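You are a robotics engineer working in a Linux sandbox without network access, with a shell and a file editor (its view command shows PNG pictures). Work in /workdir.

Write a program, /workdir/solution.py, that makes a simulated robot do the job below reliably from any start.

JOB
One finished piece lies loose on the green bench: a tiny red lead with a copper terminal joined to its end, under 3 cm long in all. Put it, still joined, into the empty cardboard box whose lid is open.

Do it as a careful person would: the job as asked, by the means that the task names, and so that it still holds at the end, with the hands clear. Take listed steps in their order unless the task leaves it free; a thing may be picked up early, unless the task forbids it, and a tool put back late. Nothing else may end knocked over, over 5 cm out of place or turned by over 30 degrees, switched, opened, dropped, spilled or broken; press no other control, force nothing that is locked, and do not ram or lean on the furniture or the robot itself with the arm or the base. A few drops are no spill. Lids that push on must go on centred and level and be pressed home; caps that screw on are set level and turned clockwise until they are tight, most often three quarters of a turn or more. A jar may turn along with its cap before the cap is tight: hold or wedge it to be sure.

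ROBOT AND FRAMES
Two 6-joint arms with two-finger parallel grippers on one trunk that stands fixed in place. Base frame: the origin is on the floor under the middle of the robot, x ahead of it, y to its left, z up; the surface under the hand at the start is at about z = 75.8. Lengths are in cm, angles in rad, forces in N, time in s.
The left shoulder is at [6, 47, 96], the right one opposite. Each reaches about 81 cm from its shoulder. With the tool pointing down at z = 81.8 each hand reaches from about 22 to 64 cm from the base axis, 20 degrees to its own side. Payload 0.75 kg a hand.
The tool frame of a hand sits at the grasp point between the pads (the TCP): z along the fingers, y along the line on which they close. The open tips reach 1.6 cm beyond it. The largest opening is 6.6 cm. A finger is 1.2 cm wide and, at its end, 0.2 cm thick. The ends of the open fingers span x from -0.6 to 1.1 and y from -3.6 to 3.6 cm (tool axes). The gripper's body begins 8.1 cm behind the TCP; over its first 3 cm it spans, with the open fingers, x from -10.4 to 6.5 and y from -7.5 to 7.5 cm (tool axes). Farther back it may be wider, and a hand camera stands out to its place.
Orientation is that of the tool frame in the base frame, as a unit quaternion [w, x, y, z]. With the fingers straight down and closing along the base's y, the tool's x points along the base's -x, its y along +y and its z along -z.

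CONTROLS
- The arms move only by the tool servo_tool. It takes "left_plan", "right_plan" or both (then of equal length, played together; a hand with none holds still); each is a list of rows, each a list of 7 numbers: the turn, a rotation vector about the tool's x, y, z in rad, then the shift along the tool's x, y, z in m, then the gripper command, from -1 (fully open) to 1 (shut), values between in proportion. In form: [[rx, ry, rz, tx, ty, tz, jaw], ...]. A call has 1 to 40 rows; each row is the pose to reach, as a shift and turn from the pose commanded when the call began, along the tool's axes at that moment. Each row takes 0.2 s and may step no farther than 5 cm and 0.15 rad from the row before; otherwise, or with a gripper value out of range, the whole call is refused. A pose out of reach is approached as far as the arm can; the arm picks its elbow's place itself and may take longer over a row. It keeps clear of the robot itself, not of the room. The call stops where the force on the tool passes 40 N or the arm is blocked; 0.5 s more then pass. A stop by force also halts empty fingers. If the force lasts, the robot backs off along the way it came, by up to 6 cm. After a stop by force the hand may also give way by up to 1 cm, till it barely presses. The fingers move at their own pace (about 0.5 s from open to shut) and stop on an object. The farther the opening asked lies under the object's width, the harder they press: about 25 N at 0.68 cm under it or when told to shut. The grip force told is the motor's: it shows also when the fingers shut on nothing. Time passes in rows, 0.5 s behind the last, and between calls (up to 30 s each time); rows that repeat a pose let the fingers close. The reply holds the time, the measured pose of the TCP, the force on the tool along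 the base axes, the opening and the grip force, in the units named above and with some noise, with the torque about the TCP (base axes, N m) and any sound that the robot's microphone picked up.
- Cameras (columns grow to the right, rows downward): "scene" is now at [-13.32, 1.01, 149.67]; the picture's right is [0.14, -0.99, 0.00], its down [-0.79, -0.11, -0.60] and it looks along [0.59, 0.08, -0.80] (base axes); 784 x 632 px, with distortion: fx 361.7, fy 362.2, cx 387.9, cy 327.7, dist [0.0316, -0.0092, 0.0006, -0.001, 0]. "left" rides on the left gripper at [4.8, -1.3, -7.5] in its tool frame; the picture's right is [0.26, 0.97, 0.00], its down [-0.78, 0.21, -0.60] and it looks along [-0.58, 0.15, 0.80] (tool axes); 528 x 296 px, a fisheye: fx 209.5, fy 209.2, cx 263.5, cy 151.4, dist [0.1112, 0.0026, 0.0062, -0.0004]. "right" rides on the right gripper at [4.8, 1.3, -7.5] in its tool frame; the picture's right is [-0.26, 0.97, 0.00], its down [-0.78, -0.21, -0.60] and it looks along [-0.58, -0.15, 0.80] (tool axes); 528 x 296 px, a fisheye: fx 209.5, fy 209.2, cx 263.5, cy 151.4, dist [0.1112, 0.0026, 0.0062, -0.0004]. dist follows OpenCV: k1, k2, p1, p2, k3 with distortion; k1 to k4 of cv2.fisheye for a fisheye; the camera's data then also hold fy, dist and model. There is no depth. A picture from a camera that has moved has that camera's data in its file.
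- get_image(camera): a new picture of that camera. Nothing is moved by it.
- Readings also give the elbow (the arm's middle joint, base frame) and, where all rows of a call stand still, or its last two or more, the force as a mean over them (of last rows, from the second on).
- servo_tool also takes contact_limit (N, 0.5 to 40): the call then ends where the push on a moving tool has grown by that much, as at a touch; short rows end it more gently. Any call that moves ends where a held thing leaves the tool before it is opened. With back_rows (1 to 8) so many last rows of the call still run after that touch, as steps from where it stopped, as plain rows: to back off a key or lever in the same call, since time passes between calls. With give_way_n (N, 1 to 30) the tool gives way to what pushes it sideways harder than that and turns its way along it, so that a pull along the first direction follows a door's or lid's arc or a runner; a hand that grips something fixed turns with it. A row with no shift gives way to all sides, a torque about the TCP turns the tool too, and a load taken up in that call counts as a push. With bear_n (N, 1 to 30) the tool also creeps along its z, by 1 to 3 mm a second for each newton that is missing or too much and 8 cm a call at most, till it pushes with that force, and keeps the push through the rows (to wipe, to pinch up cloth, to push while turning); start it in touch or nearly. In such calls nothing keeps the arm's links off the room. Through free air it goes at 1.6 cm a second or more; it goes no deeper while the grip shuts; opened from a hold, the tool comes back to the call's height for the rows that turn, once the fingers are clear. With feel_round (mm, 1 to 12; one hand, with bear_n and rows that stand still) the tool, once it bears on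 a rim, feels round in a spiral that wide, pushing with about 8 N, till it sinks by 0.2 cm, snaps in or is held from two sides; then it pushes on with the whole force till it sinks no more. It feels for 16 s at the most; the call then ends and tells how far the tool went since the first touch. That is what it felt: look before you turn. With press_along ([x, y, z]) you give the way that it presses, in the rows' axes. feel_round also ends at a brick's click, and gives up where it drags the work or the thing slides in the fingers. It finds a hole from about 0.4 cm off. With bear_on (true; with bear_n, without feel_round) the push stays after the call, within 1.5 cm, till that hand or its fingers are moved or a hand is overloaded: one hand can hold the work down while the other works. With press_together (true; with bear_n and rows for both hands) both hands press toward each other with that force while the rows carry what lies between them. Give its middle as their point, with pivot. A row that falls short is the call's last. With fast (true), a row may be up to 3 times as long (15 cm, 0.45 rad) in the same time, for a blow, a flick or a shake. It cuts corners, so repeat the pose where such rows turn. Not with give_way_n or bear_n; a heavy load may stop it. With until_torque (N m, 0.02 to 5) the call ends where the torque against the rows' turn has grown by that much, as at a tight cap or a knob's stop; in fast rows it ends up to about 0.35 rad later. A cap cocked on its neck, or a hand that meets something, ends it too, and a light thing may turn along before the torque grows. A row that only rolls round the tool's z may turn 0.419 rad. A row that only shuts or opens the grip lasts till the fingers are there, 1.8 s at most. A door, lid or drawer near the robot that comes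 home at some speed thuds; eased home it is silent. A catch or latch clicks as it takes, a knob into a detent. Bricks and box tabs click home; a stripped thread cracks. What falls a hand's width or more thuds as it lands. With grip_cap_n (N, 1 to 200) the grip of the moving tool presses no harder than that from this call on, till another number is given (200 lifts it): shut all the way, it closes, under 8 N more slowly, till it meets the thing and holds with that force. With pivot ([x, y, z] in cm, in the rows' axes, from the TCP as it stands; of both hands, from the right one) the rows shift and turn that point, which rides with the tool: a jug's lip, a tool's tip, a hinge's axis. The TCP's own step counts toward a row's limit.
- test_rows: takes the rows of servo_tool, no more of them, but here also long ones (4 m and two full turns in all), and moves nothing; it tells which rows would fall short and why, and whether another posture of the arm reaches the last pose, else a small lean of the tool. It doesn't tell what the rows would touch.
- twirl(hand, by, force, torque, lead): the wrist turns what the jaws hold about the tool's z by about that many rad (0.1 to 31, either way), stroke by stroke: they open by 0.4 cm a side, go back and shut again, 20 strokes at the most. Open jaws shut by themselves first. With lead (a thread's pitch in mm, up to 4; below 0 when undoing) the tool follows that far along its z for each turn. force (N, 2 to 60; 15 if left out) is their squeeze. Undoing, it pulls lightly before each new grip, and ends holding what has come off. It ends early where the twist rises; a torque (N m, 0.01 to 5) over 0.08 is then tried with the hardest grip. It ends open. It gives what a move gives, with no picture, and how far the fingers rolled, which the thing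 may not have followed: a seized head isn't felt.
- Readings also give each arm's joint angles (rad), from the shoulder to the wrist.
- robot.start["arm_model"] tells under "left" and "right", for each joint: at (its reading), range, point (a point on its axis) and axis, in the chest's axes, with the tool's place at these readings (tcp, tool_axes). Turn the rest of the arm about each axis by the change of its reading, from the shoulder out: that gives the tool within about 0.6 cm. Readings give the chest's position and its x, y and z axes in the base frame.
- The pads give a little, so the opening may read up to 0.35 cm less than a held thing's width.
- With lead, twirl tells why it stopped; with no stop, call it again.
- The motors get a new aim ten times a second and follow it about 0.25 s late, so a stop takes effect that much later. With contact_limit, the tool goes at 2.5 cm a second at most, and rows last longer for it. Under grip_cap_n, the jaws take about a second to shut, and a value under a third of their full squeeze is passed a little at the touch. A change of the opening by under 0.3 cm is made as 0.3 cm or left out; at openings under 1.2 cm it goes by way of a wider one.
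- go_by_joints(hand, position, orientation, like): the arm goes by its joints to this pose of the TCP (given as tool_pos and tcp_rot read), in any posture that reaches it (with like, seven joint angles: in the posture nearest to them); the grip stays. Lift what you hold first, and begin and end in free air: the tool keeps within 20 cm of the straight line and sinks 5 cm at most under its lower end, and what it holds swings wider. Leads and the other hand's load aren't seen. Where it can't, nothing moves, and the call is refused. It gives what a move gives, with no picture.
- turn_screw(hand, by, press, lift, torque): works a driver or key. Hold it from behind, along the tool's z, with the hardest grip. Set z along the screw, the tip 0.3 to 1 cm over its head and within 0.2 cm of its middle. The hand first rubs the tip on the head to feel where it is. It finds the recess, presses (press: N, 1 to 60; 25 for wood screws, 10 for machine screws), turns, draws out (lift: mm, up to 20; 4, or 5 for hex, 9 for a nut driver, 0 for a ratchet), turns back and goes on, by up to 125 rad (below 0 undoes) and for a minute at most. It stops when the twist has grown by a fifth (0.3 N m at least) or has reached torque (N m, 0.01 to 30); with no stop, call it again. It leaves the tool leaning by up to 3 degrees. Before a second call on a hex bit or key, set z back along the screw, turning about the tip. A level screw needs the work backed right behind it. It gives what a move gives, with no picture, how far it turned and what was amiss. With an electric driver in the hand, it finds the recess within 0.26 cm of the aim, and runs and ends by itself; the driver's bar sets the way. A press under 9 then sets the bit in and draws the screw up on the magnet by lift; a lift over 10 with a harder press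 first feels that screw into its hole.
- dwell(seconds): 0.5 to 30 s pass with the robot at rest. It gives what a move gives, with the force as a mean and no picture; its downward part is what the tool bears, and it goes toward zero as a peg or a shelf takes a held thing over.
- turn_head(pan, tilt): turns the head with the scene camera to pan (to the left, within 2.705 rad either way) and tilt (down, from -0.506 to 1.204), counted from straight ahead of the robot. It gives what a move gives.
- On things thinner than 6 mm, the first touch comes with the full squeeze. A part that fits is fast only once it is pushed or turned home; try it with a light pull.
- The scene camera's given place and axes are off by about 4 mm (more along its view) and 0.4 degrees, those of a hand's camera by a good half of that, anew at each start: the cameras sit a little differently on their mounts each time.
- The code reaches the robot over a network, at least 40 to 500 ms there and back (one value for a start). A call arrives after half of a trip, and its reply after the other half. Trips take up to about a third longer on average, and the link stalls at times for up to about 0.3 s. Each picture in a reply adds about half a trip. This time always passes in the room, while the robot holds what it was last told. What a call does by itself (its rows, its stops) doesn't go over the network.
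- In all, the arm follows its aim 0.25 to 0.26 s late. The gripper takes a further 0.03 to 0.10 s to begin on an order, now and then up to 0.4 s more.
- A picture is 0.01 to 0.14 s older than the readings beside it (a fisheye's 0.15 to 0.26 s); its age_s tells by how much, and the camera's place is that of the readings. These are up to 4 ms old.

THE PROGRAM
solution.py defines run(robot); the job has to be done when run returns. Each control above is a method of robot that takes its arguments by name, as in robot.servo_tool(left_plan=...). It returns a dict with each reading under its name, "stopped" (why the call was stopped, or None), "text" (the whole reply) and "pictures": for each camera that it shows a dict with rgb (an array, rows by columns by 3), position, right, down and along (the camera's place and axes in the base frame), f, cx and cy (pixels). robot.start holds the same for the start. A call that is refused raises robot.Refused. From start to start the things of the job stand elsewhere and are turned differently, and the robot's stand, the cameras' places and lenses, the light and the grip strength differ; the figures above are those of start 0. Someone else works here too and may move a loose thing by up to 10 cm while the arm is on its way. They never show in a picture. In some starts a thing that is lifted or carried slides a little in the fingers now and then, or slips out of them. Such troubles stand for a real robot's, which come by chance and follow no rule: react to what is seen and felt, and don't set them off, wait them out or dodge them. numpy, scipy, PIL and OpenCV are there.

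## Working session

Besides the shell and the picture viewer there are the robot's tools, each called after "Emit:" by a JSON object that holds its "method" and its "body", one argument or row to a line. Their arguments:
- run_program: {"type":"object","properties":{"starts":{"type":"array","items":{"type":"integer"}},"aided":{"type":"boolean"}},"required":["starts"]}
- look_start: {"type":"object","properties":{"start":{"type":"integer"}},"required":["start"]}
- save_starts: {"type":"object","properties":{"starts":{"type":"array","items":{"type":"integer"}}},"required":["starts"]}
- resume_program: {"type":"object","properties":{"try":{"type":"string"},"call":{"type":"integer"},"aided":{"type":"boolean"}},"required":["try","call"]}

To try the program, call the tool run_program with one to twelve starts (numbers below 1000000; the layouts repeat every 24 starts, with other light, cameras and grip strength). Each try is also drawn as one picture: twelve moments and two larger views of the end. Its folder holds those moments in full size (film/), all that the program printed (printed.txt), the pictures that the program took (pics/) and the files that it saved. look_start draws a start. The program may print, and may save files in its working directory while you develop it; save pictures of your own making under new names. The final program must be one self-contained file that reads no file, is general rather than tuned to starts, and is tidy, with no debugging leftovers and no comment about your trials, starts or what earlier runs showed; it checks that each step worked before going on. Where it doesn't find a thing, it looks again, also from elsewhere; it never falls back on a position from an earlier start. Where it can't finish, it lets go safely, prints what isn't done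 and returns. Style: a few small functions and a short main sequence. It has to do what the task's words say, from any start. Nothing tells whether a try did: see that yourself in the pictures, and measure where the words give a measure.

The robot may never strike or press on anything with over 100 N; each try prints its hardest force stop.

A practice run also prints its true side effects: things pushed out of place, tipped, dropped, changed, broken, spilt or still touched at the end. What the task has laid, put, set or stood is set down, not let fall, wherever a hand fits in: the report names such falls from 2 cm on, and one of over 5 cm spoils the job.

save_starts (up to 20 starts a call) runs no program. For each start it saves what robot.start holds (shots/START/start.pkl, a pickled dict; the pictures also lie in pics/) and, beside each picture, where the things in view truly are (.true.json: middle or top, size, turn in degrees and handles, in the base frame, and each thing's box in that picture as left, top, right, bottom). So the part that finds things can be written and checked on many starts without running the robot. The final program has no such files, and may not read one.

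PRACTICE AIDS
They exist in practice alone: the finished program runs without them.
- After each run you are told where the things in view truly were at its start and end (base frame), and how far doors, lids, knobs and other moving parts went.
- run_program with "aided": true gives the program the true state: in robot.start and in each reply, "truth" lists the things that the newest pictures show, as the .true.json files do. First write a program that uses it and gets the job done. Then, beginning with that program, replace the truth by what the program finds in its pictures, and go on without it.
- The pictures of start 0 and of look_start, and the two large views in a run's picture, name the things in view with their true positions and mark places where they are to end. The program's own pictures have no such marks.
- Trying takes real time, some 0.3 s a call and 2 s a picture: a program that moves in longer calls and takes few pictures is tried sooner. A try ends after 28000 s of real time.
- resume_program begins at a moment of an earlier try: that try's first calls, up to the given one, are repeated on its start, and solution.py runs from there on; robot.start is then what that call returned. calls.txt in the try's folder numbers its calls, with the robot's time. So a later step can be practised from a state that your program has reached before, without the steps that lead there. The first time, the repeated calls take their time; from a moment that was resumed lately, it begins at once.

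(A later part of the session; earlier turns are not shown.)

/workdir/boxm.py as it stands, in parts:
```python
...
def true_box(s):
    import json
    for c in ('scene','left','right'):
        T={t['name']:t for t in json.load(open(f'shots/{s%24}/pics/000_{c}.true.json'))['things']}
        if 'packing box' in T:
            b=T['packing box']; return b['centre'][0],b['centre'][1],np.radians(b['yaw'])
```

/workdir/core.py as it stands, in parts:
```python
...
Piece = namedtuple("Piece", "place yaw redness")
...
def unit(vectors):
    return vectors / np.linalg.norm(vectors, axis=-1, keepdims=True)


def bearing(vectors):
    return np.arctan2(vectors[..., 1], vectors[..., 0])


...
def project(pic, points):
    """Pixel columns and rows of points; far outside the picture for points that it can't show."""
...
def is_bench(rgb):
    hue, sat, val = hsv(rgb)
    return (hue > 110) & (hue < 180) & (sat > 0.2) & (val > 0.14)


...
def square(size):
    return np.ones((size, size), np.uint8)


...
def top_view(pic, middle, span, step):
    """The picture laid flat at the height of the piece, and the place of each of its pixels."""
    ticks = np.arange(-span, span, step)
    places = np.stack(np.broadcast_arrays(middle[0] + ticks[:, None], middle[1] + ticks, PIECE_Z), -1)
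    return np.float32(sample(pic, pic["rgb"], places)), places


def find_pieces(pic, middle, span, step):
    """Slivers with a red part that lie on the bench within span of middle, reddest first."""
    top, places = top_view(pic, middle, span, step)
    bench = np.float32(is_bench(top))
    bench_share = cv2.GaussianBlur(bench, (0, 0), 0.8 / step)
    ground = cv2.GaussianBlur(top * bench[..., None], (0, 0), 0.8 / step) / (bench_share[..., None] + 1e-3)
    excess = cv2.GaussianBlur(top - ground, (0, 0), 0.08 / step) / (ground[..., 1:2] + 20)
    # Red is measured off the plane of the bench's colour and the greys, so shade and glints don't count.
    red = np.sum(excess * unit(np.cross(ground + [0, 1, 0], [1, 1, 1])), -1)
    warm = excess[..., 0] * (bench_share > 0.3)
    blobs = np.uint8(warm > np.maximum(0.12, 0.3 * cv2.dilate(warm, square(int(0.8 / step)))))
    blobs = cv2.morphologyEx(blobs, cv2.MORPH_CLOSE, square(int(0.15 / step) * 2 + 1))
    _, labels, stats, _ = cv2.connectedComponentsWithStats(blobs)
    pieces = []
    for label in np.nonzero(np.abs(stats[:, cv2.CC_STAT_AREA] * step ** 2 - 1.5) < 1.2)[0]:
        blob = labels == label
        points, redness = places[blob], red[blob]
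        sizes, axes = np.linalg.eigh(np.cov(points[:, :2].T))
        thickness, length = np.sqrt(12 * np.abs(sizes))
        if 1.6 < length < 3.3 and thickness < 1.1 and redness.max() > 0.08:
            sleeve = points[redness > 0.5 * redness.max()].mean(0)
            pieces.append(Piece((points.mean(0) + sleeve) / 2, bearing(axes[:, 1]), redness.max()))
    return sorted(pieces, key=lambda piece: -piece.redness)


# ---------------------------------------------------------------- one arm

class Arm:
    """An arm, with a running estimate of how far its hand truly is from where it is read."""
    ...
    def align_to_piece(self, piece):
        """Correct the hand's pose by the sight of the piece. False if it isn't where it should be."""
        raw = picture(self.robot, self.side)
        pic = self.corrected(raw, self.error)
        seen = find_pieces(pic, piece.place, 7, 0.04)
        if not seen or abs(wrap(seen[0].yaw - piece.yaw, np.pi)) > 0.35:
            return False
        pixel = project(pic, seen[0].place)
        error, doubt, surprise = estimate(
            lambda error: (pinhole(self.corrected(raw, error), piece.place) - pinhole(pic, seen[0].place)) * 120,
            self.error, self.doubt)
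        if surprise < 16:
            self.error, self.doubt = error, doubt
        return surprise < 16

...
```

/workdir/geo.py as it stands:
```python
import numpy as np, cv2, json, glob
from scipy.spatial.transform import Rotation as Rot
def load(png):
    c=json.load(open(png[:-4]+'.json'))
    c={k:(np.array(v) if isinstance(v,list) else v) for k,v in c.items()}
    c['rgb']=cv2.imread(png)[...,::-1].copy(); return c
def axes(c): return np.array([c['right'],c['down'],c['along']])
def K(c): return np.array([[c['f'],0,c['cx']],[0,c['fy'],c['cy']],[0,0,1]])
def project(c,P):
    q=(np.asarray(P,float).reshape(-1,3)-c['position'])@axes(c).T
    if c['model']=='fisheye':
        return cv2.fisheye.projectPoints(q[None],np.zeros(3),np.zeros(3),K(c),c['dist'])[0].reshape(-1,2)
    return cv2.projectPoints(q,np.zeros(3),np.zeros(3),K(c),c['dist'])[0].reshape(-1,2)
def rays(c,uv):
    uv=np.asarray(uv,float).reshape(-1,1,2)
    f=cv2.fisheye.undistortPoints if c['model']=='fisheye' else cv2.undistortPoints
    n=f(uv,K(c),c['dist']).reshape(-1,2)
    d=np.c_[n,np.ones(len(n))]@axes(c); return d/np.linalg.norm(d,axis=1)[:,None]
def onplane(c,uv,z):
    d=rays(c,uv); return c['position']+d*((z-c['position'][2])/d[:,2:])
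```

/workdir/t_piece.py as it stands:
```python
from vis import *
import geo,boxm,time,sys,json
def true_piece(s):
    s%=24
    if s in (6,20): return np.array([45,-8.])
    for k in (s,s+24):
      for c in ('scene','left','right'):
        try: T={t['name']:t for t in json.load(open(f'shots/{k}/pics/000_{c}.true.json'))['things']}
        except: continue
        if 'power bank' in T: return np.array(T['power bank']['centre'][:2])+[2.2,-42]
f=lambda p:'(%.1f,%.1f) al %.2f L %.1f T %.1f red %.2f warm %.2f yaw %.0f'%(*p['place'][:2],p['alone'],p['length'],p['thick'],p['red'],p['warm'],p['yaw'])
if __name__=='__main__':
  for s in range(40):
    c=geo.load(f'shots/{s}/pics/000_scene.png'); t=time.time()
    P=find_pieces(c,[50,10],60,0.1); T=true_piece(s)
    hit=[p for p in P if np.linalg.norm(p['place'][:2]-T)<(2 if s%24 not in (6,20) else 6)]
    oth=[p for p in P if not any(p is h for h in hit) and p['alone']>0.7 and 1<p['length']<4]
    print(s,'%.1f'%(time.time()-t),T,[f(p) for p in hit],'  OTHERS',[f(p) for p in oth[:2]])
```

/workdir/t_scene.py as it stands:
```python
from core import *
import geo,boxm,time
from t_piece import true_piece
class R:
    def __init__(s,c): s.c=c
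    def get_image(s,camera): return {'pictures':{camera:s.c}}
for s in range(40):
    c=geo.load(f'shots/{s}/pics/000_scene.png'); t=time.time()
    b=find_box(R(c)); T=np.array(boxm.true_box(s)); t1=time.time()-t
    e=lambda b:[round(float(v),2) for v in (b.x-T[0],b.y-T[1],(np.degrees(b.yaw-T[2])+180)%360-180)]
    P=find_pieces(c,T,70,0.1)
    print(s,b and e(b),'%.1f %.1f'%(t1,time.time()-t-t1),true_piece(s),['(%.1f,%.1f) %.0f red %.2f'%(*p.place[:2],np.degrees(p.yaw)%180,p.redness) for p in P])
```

View /workdir/v/a.png

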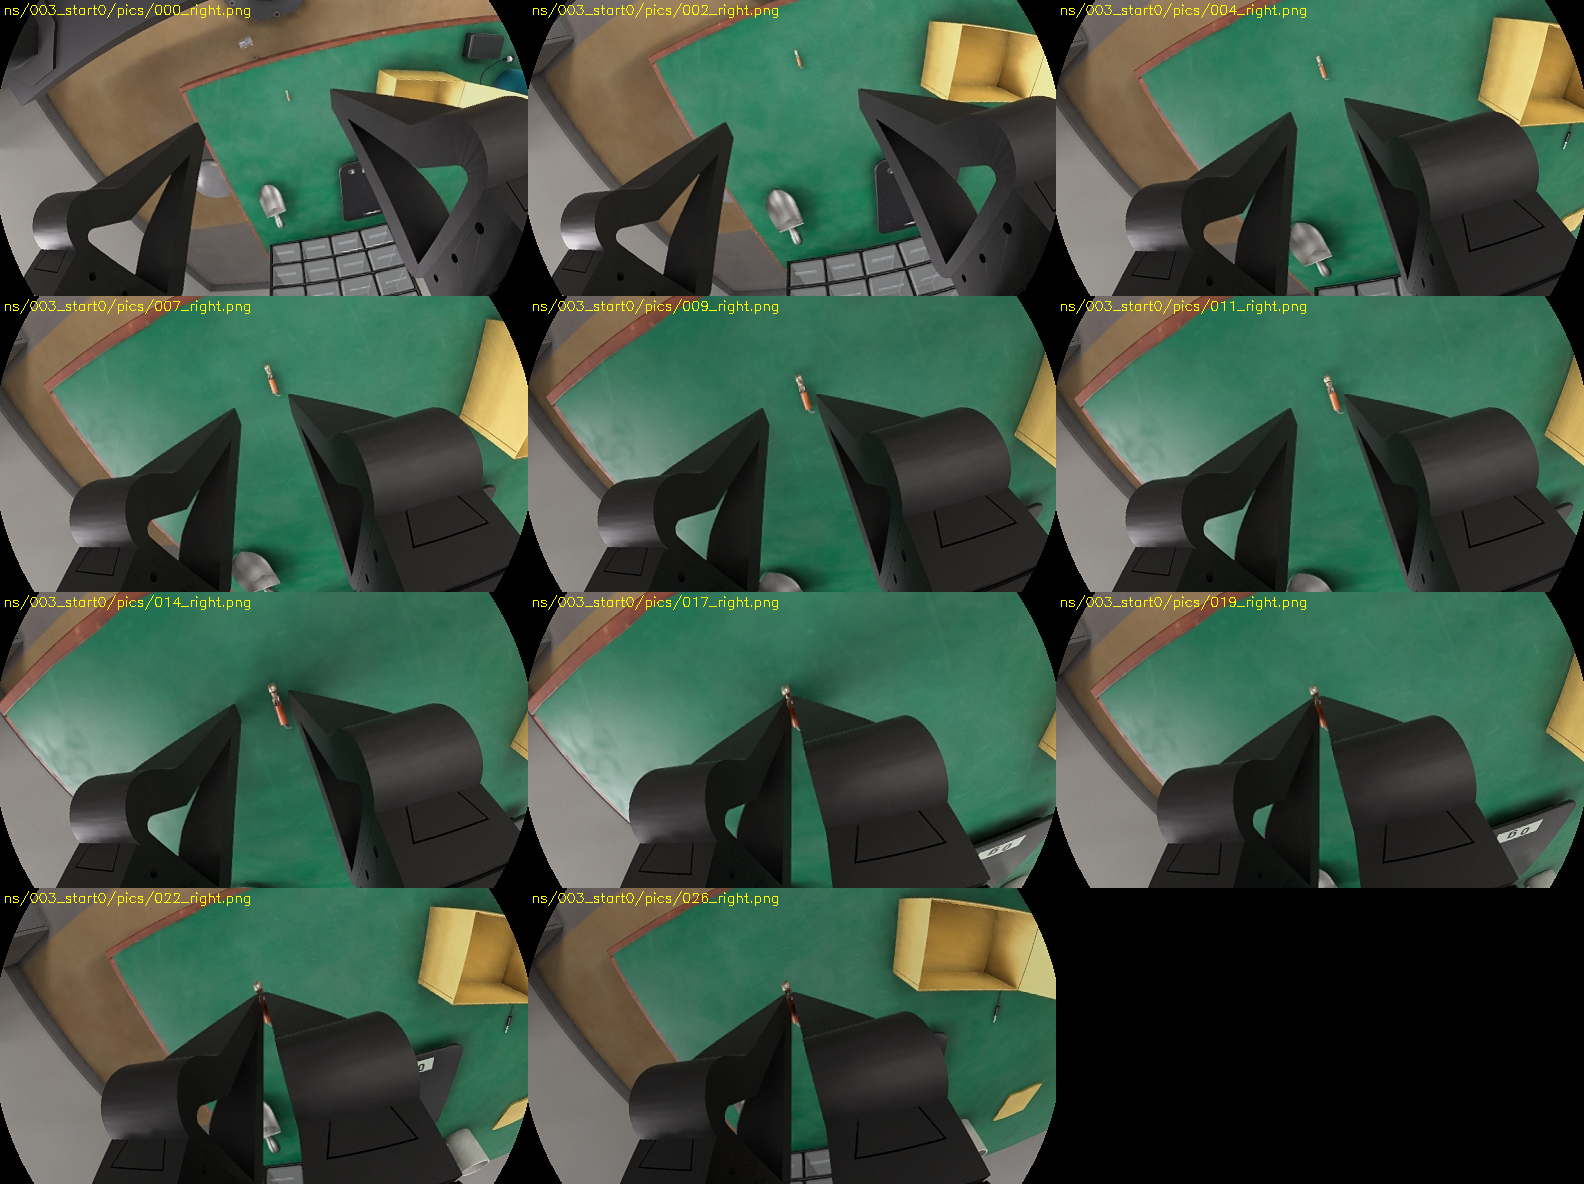

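```bash
cd /workdir && cat > t_fp.py <<'EOF'
from core import *
import geo,boxm,time,glob,sys
from t_piece import true_piece
def find_pieces2(pic, middle, span, step):
    top, places = top_view(pic, middle, span, step)
    bench = is_bench(top)
    share = cv2.GaussianBlur(np.float32(bench), (0, 0), 0.8 / step)
    ground = cv2.GaussianBlur(top * bench[..., None], (0, 0), 0.8 / step) / (share[..., None] + 1e-3)
    excess = cv2.GaussianBlur(top - ground, (0, 0), 0.08 / step) / (ground[..., 1:2] + 20)
    red = excess[..., 0] - excess[..., 1:].mean(-1)
    red2 = np.sum(excess * unit(np.cross(ground + [0, 1, 0], [1, 1, 1])), -1)
    warm = excess[..., 0] * (share > 0.3)
    blobs = np.uint8(warm > np.maximum(0.12, 0.3 * cv2.dilate(warm, square(int(0.8 / step)))))
    blobs = cv2.morphologyEx(blobs, cv2.MORPH_CLOSE, square(int(0.15 / step) * 2 + 1))
    _, labels, stats, _ = cv2.connectedComponentsWithStats(blobs)
    out=[]
    for label in np.nonzero(np.abs(stats[:, cv2.CC_STAT_AREA] * step ** 2 - 1.5) < 1.2)[0]:
        blob = labels == label
        distance = cv2.distanceTransform(np.uint8(~blob), cv2.DIST_L2, 3) * step
        ring=(distance>0.4)&(distance<0.9)
        points, redness = places[blob], red[blob]
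        sizes, axes = np.linalg.eigh(np.cov(points[:, :2].T))
        thickness, length = np.sqrt(12 * np.abs(sizes))
        if 1.3<length<3.6 and thickness<1.3:
            out.append(dict(place=points.mean(0),L=length,T=thickness,red=redness.max(),red2=red2[blob].max(),alone=bench[ring].mean(),pale=(excess[...,0][ring]>0.12).mean(),yaw=np.degrees(bearing(axes[:,1]))%180))
    return sorted(out,key=lambda p:-p['red'])
f=lambda p:'(%.1f,%.1f) al %.2f pale %.2f L %.1f T %.1f red %.2f/%.2f y%.0f'%(*p['place'][:2],p['alone'],p['pale'],p['L'],p['T'],p['red'],p['red2'],p['yaw'])
if __name__=='__main__':
  for s in range(40):
    c=geo.load(f'shots/{s}/pics/000_scene.png'); T=true_piece(s)
    P=find_pieces2(c,boxm.true_box(s),45,0.1)
    hit=[p for p in P if np.linalg.norm(p['place'][:2]-T)<(2 if s%24 not in (6,20) else 7.5)]
    oth=[p for p in P if not any(p is h for h in hit) and p['pale']<0.15 and p['alone']>0.5]
    print(s,[f(p) for p in hit],'  OTHERS',[f(p) for p in oth[:3]])
  for fn in sorted(glob.glob('runs/003_start0/pics/0[01]*_right.png')):
    print(fn,[f(p) for p in find_pieces2(geo.load(fn),[37.7,-5],7,0.04)])
EOF
python t_fp.py
```

```text
0 ['(38.2,-4.0) al 1.00 pale 0.00 L 2.5 T 0.6 red 0.49/0.22 y2']   OTHERS ['(82.0,63.2) al 0.60 pale 0.11 L 3.0 T 0.6 red 0.31/0.03 y26', '(64.9,3.7) al 0.55 pale 0.02 L 1.8 T 0.3 red 0.28/0.01 y5', '(58.2,31.3) al 0.95 pale 0.01 L 1.6 T 0.5 red 0.12/0.01 y179']
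1 ['(32.8,-10.1) al 1.00 pale 0.00 L 2.4 T 0.6 red 0.38/0.15 y2']   OTHERS ['(63.5,-18.0) al 0.61 pale 0.12 L 1.7 T 0.7 red 0.26/-0.00 y164', '(53.2,-2.1) al 0.66 pale 0.02 L 1.6 T 0.5 red 0.23/-0.01 y154', '(34.1,41.5) al 0.99 pale 0.00 L 1.7 T 1.2 red 0.21/-0.01 y48']
2 ['(28.1,-9.7) al 1.00 pale 0.00 L 2.5 T 0.7 red 0.47/0.20 y3']   OTHERS ['(29.7,42.3) al 0.92 pale 0.00 L 1.7 T 1.3 red 0.23/-0.02 y50']
3 ['(32.9,-4.6) al 1.00 pale 0.00 L 2.3 T 0.7 red 0.48/0.21 y1']   OTHERS []
4 ['(32.6,-14.7) al 1.00 pale 0.00 L 2.2 T 0.6 red 0.47/0.21 y179']   OTHERS ['(34.6,36.9) al 0.96 pale 0.00 L 1.6 T 1.3 red 0.35/0.03 y43', '(58.7,-7.3) al 0.55 pale 0.03 L 1.5 T 0.2 red 0.26/0.02 y4', '(61.1,-7.3) al 0.54 pale 0.02 L 2.3 T 0.2 red 0.26/0.02 y177']
5 ['(37.8,-10.2) al 1.00 pale 0.00 L 2.3 T 0.8 red 0.26/0.13 y178']   OTHERS ['(80.8,31.7) al 0.54 pale 0.12 L 2.8 T 0.7 red 0.23/0.05 y91', '(78.8,30.4) al 0.55 pale 0.10 L 3.0 T 0.7 red 0.15/0.04 y71']
6 ['(45.0,-8.8) al 1.00 pale 0.00 L 2.4 T 0.7 red 0.27/0.08 y138']   OTHERS ['(84.6,2.1) al 1.00 pale 0.00 L 1.3 T 0.8 red 0.07/-0.01 y152', '(70.4,-30.7) al 0.90 pale 0.00 L 1.7 T 0.6 red 0.02/0.01 y92', '(55.7,-16.3) al 0.95 pale 0.01 L 2.0 T 0.2 red 0.01/0.01 y174']
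7 ['(33.1,-9.8) al 1.00 pale 0.00 L 2.3 T 0.7 red 0.48/0.20 y179']   OTHERS ['(65.7,-28.5) al 0.54 pale 0.04 L 2.2 T 0.8 red 0.55/0.18 y4']
8 ['(37.9,-15.1) al 1.00 pale 0.00 L 2.5 T 0.6 red 0.32/0.14 y179']   OTHERS ['(57.0,19.3) al 0.63 pale 0.12 L 2.2 T 0.8 red 0.40/0.08 y20', '(62.0,15.4) al 0.53 pale 0.01 L 1.6 T 0.4 red 0.33/-0.01 y155', '(61.3,19.8) al 0.50 pale 0.00 L 2.8 T 0.4 red 0.32/0.05 y14']
9 ['(33.6,-4.3) al 1.00 pale 0.00 L 2.4 T 0.7 red 0.38/0.14 y1']   OTHERS ['(82.9,0.1) al 0.90 pale 0.00 L 1.4 T 0.3 red 0.20/-0.03 y88', '(82.1,30.5) al 0.74 pale 0.03 L 1.4 T 0.3 red 0.00/0.01 y96']
10 ['(27.8,-10.4) al 1.00 pale 0.00 L 2.2 T 0.6 red 0.30/0.14 y178']   OTHERS ['(34.3,50.5) al 0.78 pale 0.15 L 3.0 T 0.4 red 0.57/0.04 y176', '(76.3,-6.0) al 0.71 pale 0.05 L 2.4 T 0.5 red 0.29/0.02 y80', '(47.9,24.7) al 1.00 pale 0.00 L 1.4 T 0.4 red 0.14/0.01 y2']
11 ['(32.7,-15.2) al 1.00 pale 0.00 L 2.2 T 0.7 red 0.32/0.12 y179']   OTHERS ['(59.3,28.4) al 0.64 pale 0.07 L 1.9 T 0.5 red 0.39/0.07 y30', '(68.0,-19.7) al 1.00 pale 0.00 L 1.7 T 0.4 red 0.01/0.01 y95']
12 ['(32.0,-15.0) al 1.00 pale 0.00 L 2.2 T 0.6 red 0.28/0.14 y1']   OTHERS ['(58.2,-7.5) al 0.50 pale 0.03 L 3.2 T 0.3 red 0.30/0.05 y178']
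13 ['(32.5,-15.4) al 1.00 pale 0.00 L 2.3 T 0.6 red 0.39/0.21 y177']   OTHERS ['(58.1,-7.8) al 0.56 pale 0.01 L 1.3 T 0.2 red 0.25/0.05 y174', '(52.4,19.9) al 1.00 pale 0.00 L 1.4 T 0.5 red 0.19/0.03 y4', '(70.1,23.8) al 0.85 pale 0.00 L 1.5 T 0.3 red 0.06/0.01 y7']
14 ['(38.1,-4.5) al 1.00 pale 0.00 L 2.5 T 0.7 red 0.46/0.17 y2']   OTHERS ['(39.7,47.5) al 0.92 pale 0.00 L 1.7 T 1.3 red 0.28/-0.03 y41', '(91.4,38.3) al 0.74 pale 0.04 L 2.0 T 0.3 red 0.00/0.02 y83']
15 ['(32.8,-10.1) al 1.00 pale 0.00 L 2.4 T 0.6 red 0.36/0.16 y1']   OTHERS ['(52.6,25.2) al 0.98 pale 0.00 L 1.3 T 0.5 red 0.19/0.02 y1']
16 ['(28.4,-4.9) al 1.00 pale 0.00 L 2.5 T 0.6 red 0.49/0.18 y179']   OTHERS ['(66.7,35.8) al 0.74 pale 0.11 L 3.5 T 0.8 red 0.35/0.04 y18', '(66.1,2.7) al 0.52 pale 0.05 L 3.6 T 0.3 red 0.25/0.01 y2', '(62.8,2.7) al 0.52 pale 0.05 L 2.0 T 0.3 red 0.23/0.01 y0']
17 ['(37.7,-14.9) al 1.00 pale 0.00 L 2.7 T 0.6 red 0.42/0.19 y2']   OTHERS []
18 ['(33.9,-10.1) al 1.00 pale 0.00 L 2.2 T 0.6 red 0.27/0.11 y0']   OTHERS ['(63.6,27.7) al 0.73 pale 0.08 L 2.2 T 0.7 red 0.34/0.04 y32', '(55.0,-2.2) al 0.60 pale 0.10 L 1.3 T 0.4 red 0.27/0.03 y150', '(76.9,30.9) al 0.55 pale 0.01 L 1.4 T 0.5 red 0.24/0.02 y90']
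19 ['(37.4,-4.6) al 1.00 pale 0.00 L 2.3 T 0.7 red 0.47/0.15 y3']   OTHERS ['(58.8,-18.9) al 0.53 pale 0.04 L 2.6 T 0.4 red 0.34/0.03 y159', '(39.4,47.5) al 0.85 pale 0.00 L 1.7 T 1.3 red 0.30/-0.02 y47', '(57.5,30.7) al 0.83 pale 0.01 L 1.4 T 0.5 red 0.13/-0.00 y1']
20 ['(43.9,-1.5) al 1.00 pale 0.00 L 2.5 T 0.8 red 0.41/0.23 y137']   OTHERS ['(83.2,9.1) al 1.00 pale 0.00 L 1.5 T 0.7 red 0.08/0.01 y159', '(67.5,-24.9) al 1.00 pale 0.04 L 1.3 T 0.4 red -0.00/0.00 y87']
21 ['(27.7,-15.2) al 1.00 pale 0.00 L 2.5 T 0.6 red 0.42/0.14 y2']   OTHERS ['(47.1,20.1) al 1.00 pale 0.00 L 1.3 T 0.5 red 0.13/-0.00 y5']
22 ['(38.4,-9.9) al 1.00 pale 0.00 L 2.4 T 0.6 red 0.44/0.20 y1']   OTHERS ['(58.0,25.3) al 1.00 pale 0.00 L 1.3 T 0.5 red 0.17/0.01 y173', '(67.7,28.5) al 0.77 pale 0.02 L 2.6 T 0.3 red 0.07/0.01 y81', '(78.5,24.0) al 0.60 pale 0.07 L 2.2 T 0.4 red 0.00/0.00 y86']
23 ['(33.0,-5.1) al 1.00 pale 0.00 L 2.1 T 0.6 red 0.26/0.08 y4']   OTHERS ['(58.7,2.4) al 0.55 pale 0.00 L 2.1 T 0.2 red 0.22/-0.01 y177', '(61.9,2.4) al 0.56 pale 0.00 L 2.4 T 0.3 red 0.22/-0.00 y179', '(65.5,31.0) al 1.00 pale 0.00 L 2.1 T 0.2 red -0.01/0.00 y39']
24 ['(37.7,-5.7) al 1.00 pale 0.00 L 2.4 T 0.7 red 0.35/0.16 y180']   OTHERS ['(84.1,43.9) al 0.55 pale 0.14 L 2.0 T 0.9 red 0.39/0.28 y126', '(67.8,-10.0) al 0.85 pale 0.00 L 3.1 T 0.5 red 0.07/0.01 y90']
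25 ['(32.7,-10.6) al 1.00 pale 0.00 L 2.4 T 0.6 red 0.27/0.10 y179']   OTHERS ['(61.5,-3.2) al 0.60 pale 0.02 L 1.5 T 0.2 red 0.21/0.01 y2', '(55.2,-3.3) al 0.59 pale 0.06 L 1.5 T 0.2 red 0.15/0.00 y4', '(72.7,-3.4) al 0.75 pale 0.00 L 1.3 T 0.2 red 0.13/0.01 y4']
26 ['(28.8,-10.3) al 1.00 pale 0.00 L 2.5 T 0.7 red 0.51/0.25 y2']   OTHERS ['(49.0,25.5) al 0.99 pale 0.00 L 1.3 T 0.6 red 0.19/0.04 y7']
27 ['(32.8,-4.0) al 1.00 pale 0.00 L 2.4 T 0.6 red 0.56/0.29 y1']   OTHERS ['(34.7,47.9) al 0.95 pale 0.00 L 1.7 T 1.2 red 0.33/0.01 y49', '(52.6,31.2) al 1.00 pale 0.00 L 1.4 T 0.4 red 0.17/0.01 y4']
28 ['(33.5,-14.5) al 1.00 pale 0.00 L 2.5 T 0.6 red 0.31/0.14 y1']   OTHERS ['(53.2,20.8) al 1.00 pale 0.00 L 3.0 T 0.4 red 0.22/0.02 y6', '(59.4,46.3) al 0.50 pale 0.01 L 3.0 T 0.5 red -0.05/-0.08 y101', '(58.5,41.0) al 0.53 pale 0.04 L 2.2 T 0.3 red -0.06/-0.09 y61']
29 ['(38.0,-9.3) al 1.00 pale 0.00 L 2.4 T 0.7 red 0.35/0.15 y179']   OTHERS ['(79.6,-28.1) al 0.66 pale 0.00 L 1.5 T 0.6 red 0.33/0.06 y171', '(65.5,-1.6) al 0.58 pale 0.00 L 1.6 T 0.3 red 0.27/0.01 y4']
30 ['(44.0,-8.2) al 1.00 pale 0.00 L 2.4 T 0.9 red 0.37/0.19 y137']   OTHERS ['(76.2,9.8) al 0.75 pale 0.02 L 1.5 T 0.4 red 0.01/0.01 y92']
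31 ['(33.0,-9.3) al 1.00 pale 0.00 L 2.2 T 0.6 red 0.30/0.12 y179']   OTHERS ['(65.7,-27.8) al 0.55 pale 0.10 L 2.6 T 0.7 red 0.58/0.21 y4', '(34.3,42.2) al 0.98 pale 0.00 L 1.8 T 1.3 red 0.29/-0.01 y44', '(61.8,19.8) al 0.70 pale 0.07 L 1.9 T 0.9 red 0.24/-0.00 y132']
32 ['(37.4,-15.6) al 1.00 pale 0.00 L 2.4 T 0.8 red 0.37/0.16 y178']   OTHERS []
33 ['(32.8,-4.3) al 1.00 pale 0.00 L 2.4 T 0.6 red 0.28/0.08 y2']   OTHERS []
34 ['(27.8,-10.4) al 1.00 pale 0.00 L 2.3 T 0.5 red 0.33/0.11 y0']   OTHERS ['(33.6,50.5) al 0.79 pale 0.13 L 2.8 T 0.3 red 0.36/-0.02 y176', '(63.7,20.8) al 0.72 pale 0.04 L 3.1 T 0.5 red 0.35/0.04 y22', '(76.4,0.3) al 0.79 pale 0.08 L 2.7 T 0.3 red 0.25/-0.03 y91']
35 ['(33.5,-15.1) al 1.00 pale 0.00 L 2.5 T 0.7 red 0.43/0.22 y0']   OTHERS ['(74.1,31.9) al 0.85 pale 0.00 L 1.9 T 0.3 red 0.03/0.01 y76']
36 ['(32.6,-15.1) al 1.00 pale 0.00 L 2.5 T 0.6 red 0.40/0.13 y180']   OTHERS ['(52.4,20.0) al 1.00 pale 0.00 L 1.4 T 0.5 red 0.22/-0.00 y0']
37 ['(32.5,-14.6) al 1.00 pale 0.00 L 2.3 T 0.6 red 0.52/0.22 y180']   OTHERS []
38 ['(38.3,-4.8) al 1.00 pale 0.00 L 2.3 T 0.7 red 0.27/0.14 y178']   OTHERS ['(58.7,3.9) al 0.58 pale 0.15 L 3.3 T 0.9 red 0.29/0.06 y126', '(65.5,3.0) al 0.53 pale 0.00 L 2.1 T 0.3 red 0.24/0.04 y0', '(89.1,-22.5) al 0.60 pale 0.00 L 2.0 T 0.5 red 0.08/0.02 y175']
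39 ['(33.9,-10.6) al 1.00 pale 0.00 L 2.4 T 0.7 red 0.39/0.18 y180']   OTHERS ['(82.0,40.1) al 0.62 pale 0.02 L 1.8 T 1.0 red 0.35/0.27 y115', '(82.8,30.6) al 0.83 pale 0.00 L 2.3 T 0.2 red -0.00/0.01 y78']
runs/003_start0/pics/000_right.png ['(39.1,-3.8) al 1.00 pale 0.00 L 2.3 T 0.5 red 0.54/0.22 y2']
runs/003_start0/pics/002_right.png ['(38.6,-4.3) al 1.00 pale 0.00 L 2.2 T 0.5 red 0.77/0.32 y3']
runs/003_start0/pics/004_right.png ['(38.2,-4.3) al 1.00 pale 0.00 L 2.2 T 0.5 red 0.95/0.40 y3']
runs/003_start0/pics/007_right.png ['(37.9,-4.3) al 1.00 pale 0.00 L 2.2 T 0.4 red 1.05/0.44 y3']
runs/003_start0/pics/009_right.png ['(37.7,-4.3) al 0.93 pale 0.00 L 2.2 T 0.4 red 1.16/0.50 y3']
runs/003_start0/pics/011_right.png ['(37.7,-4.3) al 0.91 pale 0.00 L 2.2 T 0.4 red 1.16/0.51 y3']
runs/003_start0/pics/014_right.png ['(37.6,-4.3) al 0.80 pale 0.10 L 2.2 T 0.4 red 1.17/0.48 y3']
runs/003_start0/pics/017_right.png ['(37.1,-5.0) al 0.63 pale 0.05 L 1.7 T 0.3 red 0.74/0.26 y1']
runs/003_start0/pics/019_right.png []
```

```bash
cd /workdir && python - <<'EOF'
s=open('core.py').read()
a=s.index('def find_pieces('); b=s.index('# ---------------------------------------------------------------- one arm')
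s=s[:a]+'''def find_pieces(pic, middle, span, step):
    """Slivers with a red part that lie alone on the bench within span of middle, likeliest first."""
    top, places = top_view(pic, middle, span, step)
    bench = is_bench(top)
    bench_share = cv2.GaussianBlur(np.float32(bench), (0, 0), 0.8 / step)
    ground = cv2.GaussianBlur(top * bench[..., None], (0, 0), 0.8 / step) / (bench_share[..., None] + 1e-3)
    excess = cv2.GaussianBlur(top - ground, (0, 0), 0.08 / step) / (ground[..., 1:2] + 20)
    # Red is measured off the plane of the bench's colour and the greys, so shade and glints don't count.
    red = np.sum(excess * unit(np.cross(ground + [0, 1, 0], [1, 1, 1])), -1)
    warm = excess[..., 0] * (bench_share > 0.3)
    blobs = np.uint8(warm > np.maximum(0.12, 0.3 * cv2.dilate(warm, square(int(0.8 / step)))))
    blobs = cv2.morphologyEx(blobs, cv2.MORPH_CLOSE, square(int(0.15 / step) * 2 + 1))
    _, labels, stats, _ = cv2.connectedComponentsWithStats(blobs)
    pieces = []
    for label in np.nonzero(np.abs(stats[:, cv2.CC_STAT_AREA] * step ** 2 - 1.5) < 1.2)[0]:
        blob = labels == label
        points, redness = places[blob], red[blob]
        sizes, axes = np.linalg.eigh(np.cov(points[:, :2].T))
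        thickness, length = np.sqrt(12 * np.abs(sizes))
        if 1.6 < length < 3.3 and thickness < 1.1 and redness.max() > 0.05:
            distance = cv2.distanceTransform(np.uint8(~blob), cv2.DIST_L2, 3) * step
            alone = bench[(distance > 0.4) & (distance < 0.9)].mean()
            sleeve = points[redness > 0.5 * redness.max()].mean(0)
            pieces.append(Piece((points.mean(0) + sleeve) / 2, bearing(axes[:, 1]), redness.max() * alone ** 4))
    return sorted((piece for piece in pieces if piece.redness > 0.045), key=lambda piece: -piece.redness)


'''+s[b:]
s=s.replace("        pixel = project(pic, seen[0].place)\n","")
open('core.py','w').write(s)
EOF
sed -i 's/P=find_pieces(c,T,70,0.1)/P=find_pieces(c,T,45,0.1)/' t_scene.py; python t_scene.py | cut -c1-160; cat core.py debug_tail.py > solution.py
```

```text
0 [0.5, 1.19, 0.16] 0.5 0.2 [37.7 -5. ] ['(38.3,-4.0) 2 red 0.22']
1 [-0.06, -0.08, 0.36] 0.3 0.2 [ 32.7 -10. ] ['(32.9,-10.1) 2 red 0.15']
2 [0.55, 0.47, -0.31] 0.3 0.2 [ 27.7 -10. ] ['(28.2,-9.7) 3 red 0.20']
3 [0.24, 0.39, -0.79] 0.4 0.2 [32.7 -5. ] ['(33.1,-4.6) 1 red 0.21']
4 [0.1, 0.25, 0.24] 0.4 0.1 [ 32.7 -15. ] ['(32.7,-14.7) 179 red 0.21']
5 [-0.01, -0.21, 0.21] 0.4 0.2 [ 37.7 -10. ] ['(37.9,-10.2) 178 red 0.13']
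6 None 0.3 0.2 [45. -8.] ['(45.2,-8.9) 138 red 0.08']
7 [0.6, 0.18, 0.8] 0.3 0.2 [ 32.7 -10. ] ['(33.2,-9.8) 179 red 0.20']
8 [0.36, -0.14, 0.09] 0.4 0.2 [ 37.7 -15. ] ['(38.0,-15.1) 179 red 0.14']
9 [0.82, 0.71, -0.43] 0.3 0.1 [32.7 -5. ] ['(33.7,-4.3) 1 red 0.14']
10 [0.25, -0.32, -0.11] 0.3 0.2 [ 27.7 -10. ] ['(27.9,-10.4) 178 red 0.14']
11 [0.08, 0.06, -0.82] 0.4 0.2 [ 32.7 -15. ] ['(32.7,-15.1) 179 red 0.12']
12 [-0.4, -0.1, -0.45] 0.3 0.2 [ 32.7 -15. ] ['(32.2,-15.0) 1 red 0.14']
13 [-0.2, -0.34, -0.11] 0.2 0.2 [ 32.7 -15. ] ['(32.6,-15.4) 177 red 0.21']
14 [0.41, 0.68, 0.23] 0.4 0.2 [37.7 -5. ] ['(38.2,-4.5) 2 red 0.17']
15 [0.08, -0.07, 0.23] 0.4 0.2 [ 32.7 -10. ] ['(32.9,-10.1) 1 red 0.16']
16 [0.5, 0.19, 0.06] 0.4 0.2 [27.7 -5. ] ['(28.5,-4.9) 179 red 0.18']
17 [0.09, -0.0, 0.27] 0.5 0.1 [ 37.7 -15. ] ['(37.9,-14.9) 2 red 0.19']
18 [1.22, 0.08, 0.01] 0.3 0.2 [ 32.7 -10. ] ['(34.0,-10.1) 0 red 0.11']
19 [-0.15, 0.39, -0.31] 0.4 0.2 [37.7 -5. ] ['(37.5,-4.6) 3 red 0.15']
20 [-0.17, 0.24, 0.11] 0.5 0.2 [45. -8.] ['(44.0,-1.6) 137 red 0.23']
21 [-0.21, -0.08, 0.53] 0.2 0.1 [ 27.7 -15. ] ['(27.9,-15.2) 2 red 0.14']
22 [0.54, -0.03, 0.64] 0.4 0.2 [ 37.7 -10. ] ['(38.5,-9.9) 1 red 0.20']
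23 [0.57, -0.09, -1.43] 0.4 0.2 [32.7 -5. ] ['(33.0,-5.1) 4 red 0.08']
24 [0.11, -0.65, 0.68] 0.4 0.2 [37.7 -5. ] ['(37.9,-5.7) 180 red 0.16', '(82.5,-25.1) 171 red 0.05']
25 [0.07, -0.52, -0.36] 0.2 0.1 [ 32.7 -10. ] ['(32.7,-10.6) 179 red 0.10']
26 [1.09, -0.07, 0.36] 0.3 0.2 [ 27.7 -10. ] ['(28.9,-10.3) 2 red 0.25']
27 [0.06, 0.94, -0.86] 0.4 0.2 [32.7 -5. ] ['(32.9,-4.0) 1 red 0.29']
28 [0.8, 0.47, 0.7] 0.3 0.1 [ 32.7 -15. ] ['(33.7,-14.5) 1 red 0.14']
29 [0.4, 0.64, 0.7] 0.3 0.1 [ 37.7 -10. ] ['(38.2,-9.3) 179 red 0.15']
30 None 0.2 0.2 [45. -8.] ['(44.1,-8.3) 137 red 0.19']
31 [0.19, 0.65, 1.28] 0.3 0.2 [ 32.7 -10. ] ['(33.0,-9.2) 179 red 0.12']
32 [0.02, -0.61, -0.11] 0.4 0.2 [ 37.7 -15. ] ['(37.5,-15.6) 178 red 0.16']
33 [0.34, 0.54, -0.23] 0.3 0.2 [32.7 -5. ] ['(32.9,-4.3) 2 red 0.08']
34 [0.21, -0.36, 0.28] 0.2 0.2 [ 27.7 -10. ] ['(27.9,-10.4) 0 red 0.11']
35 [1.19, 0.15, -1.24] 0.3 0.1 [ 32.7 -15. ] ['(33.6,-15.1) 0 red 0.22']
36 [-0.18, -0.13, -0.24] 0.2 0.2 [ 32.7 -15. ] ['(32.7,-15.0) 180 red 0.13']
37 [-0.3, 0.33, -0.16] 0.2 0.2 [ 32.7 -15. ] ['(32.6,-14.6) 180 red 0.22']
38 [0.54, 0.26, 0.63] 0.3 0.2 [37.7 -5. ] ['(38.4,-4.8) 178 red 0.14']
39 [1.47, -0.42, -0.48] 0.4 0.2 [ 32.7 -10. ] ['(34.1,-10.6) 180 red 0.18']
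```

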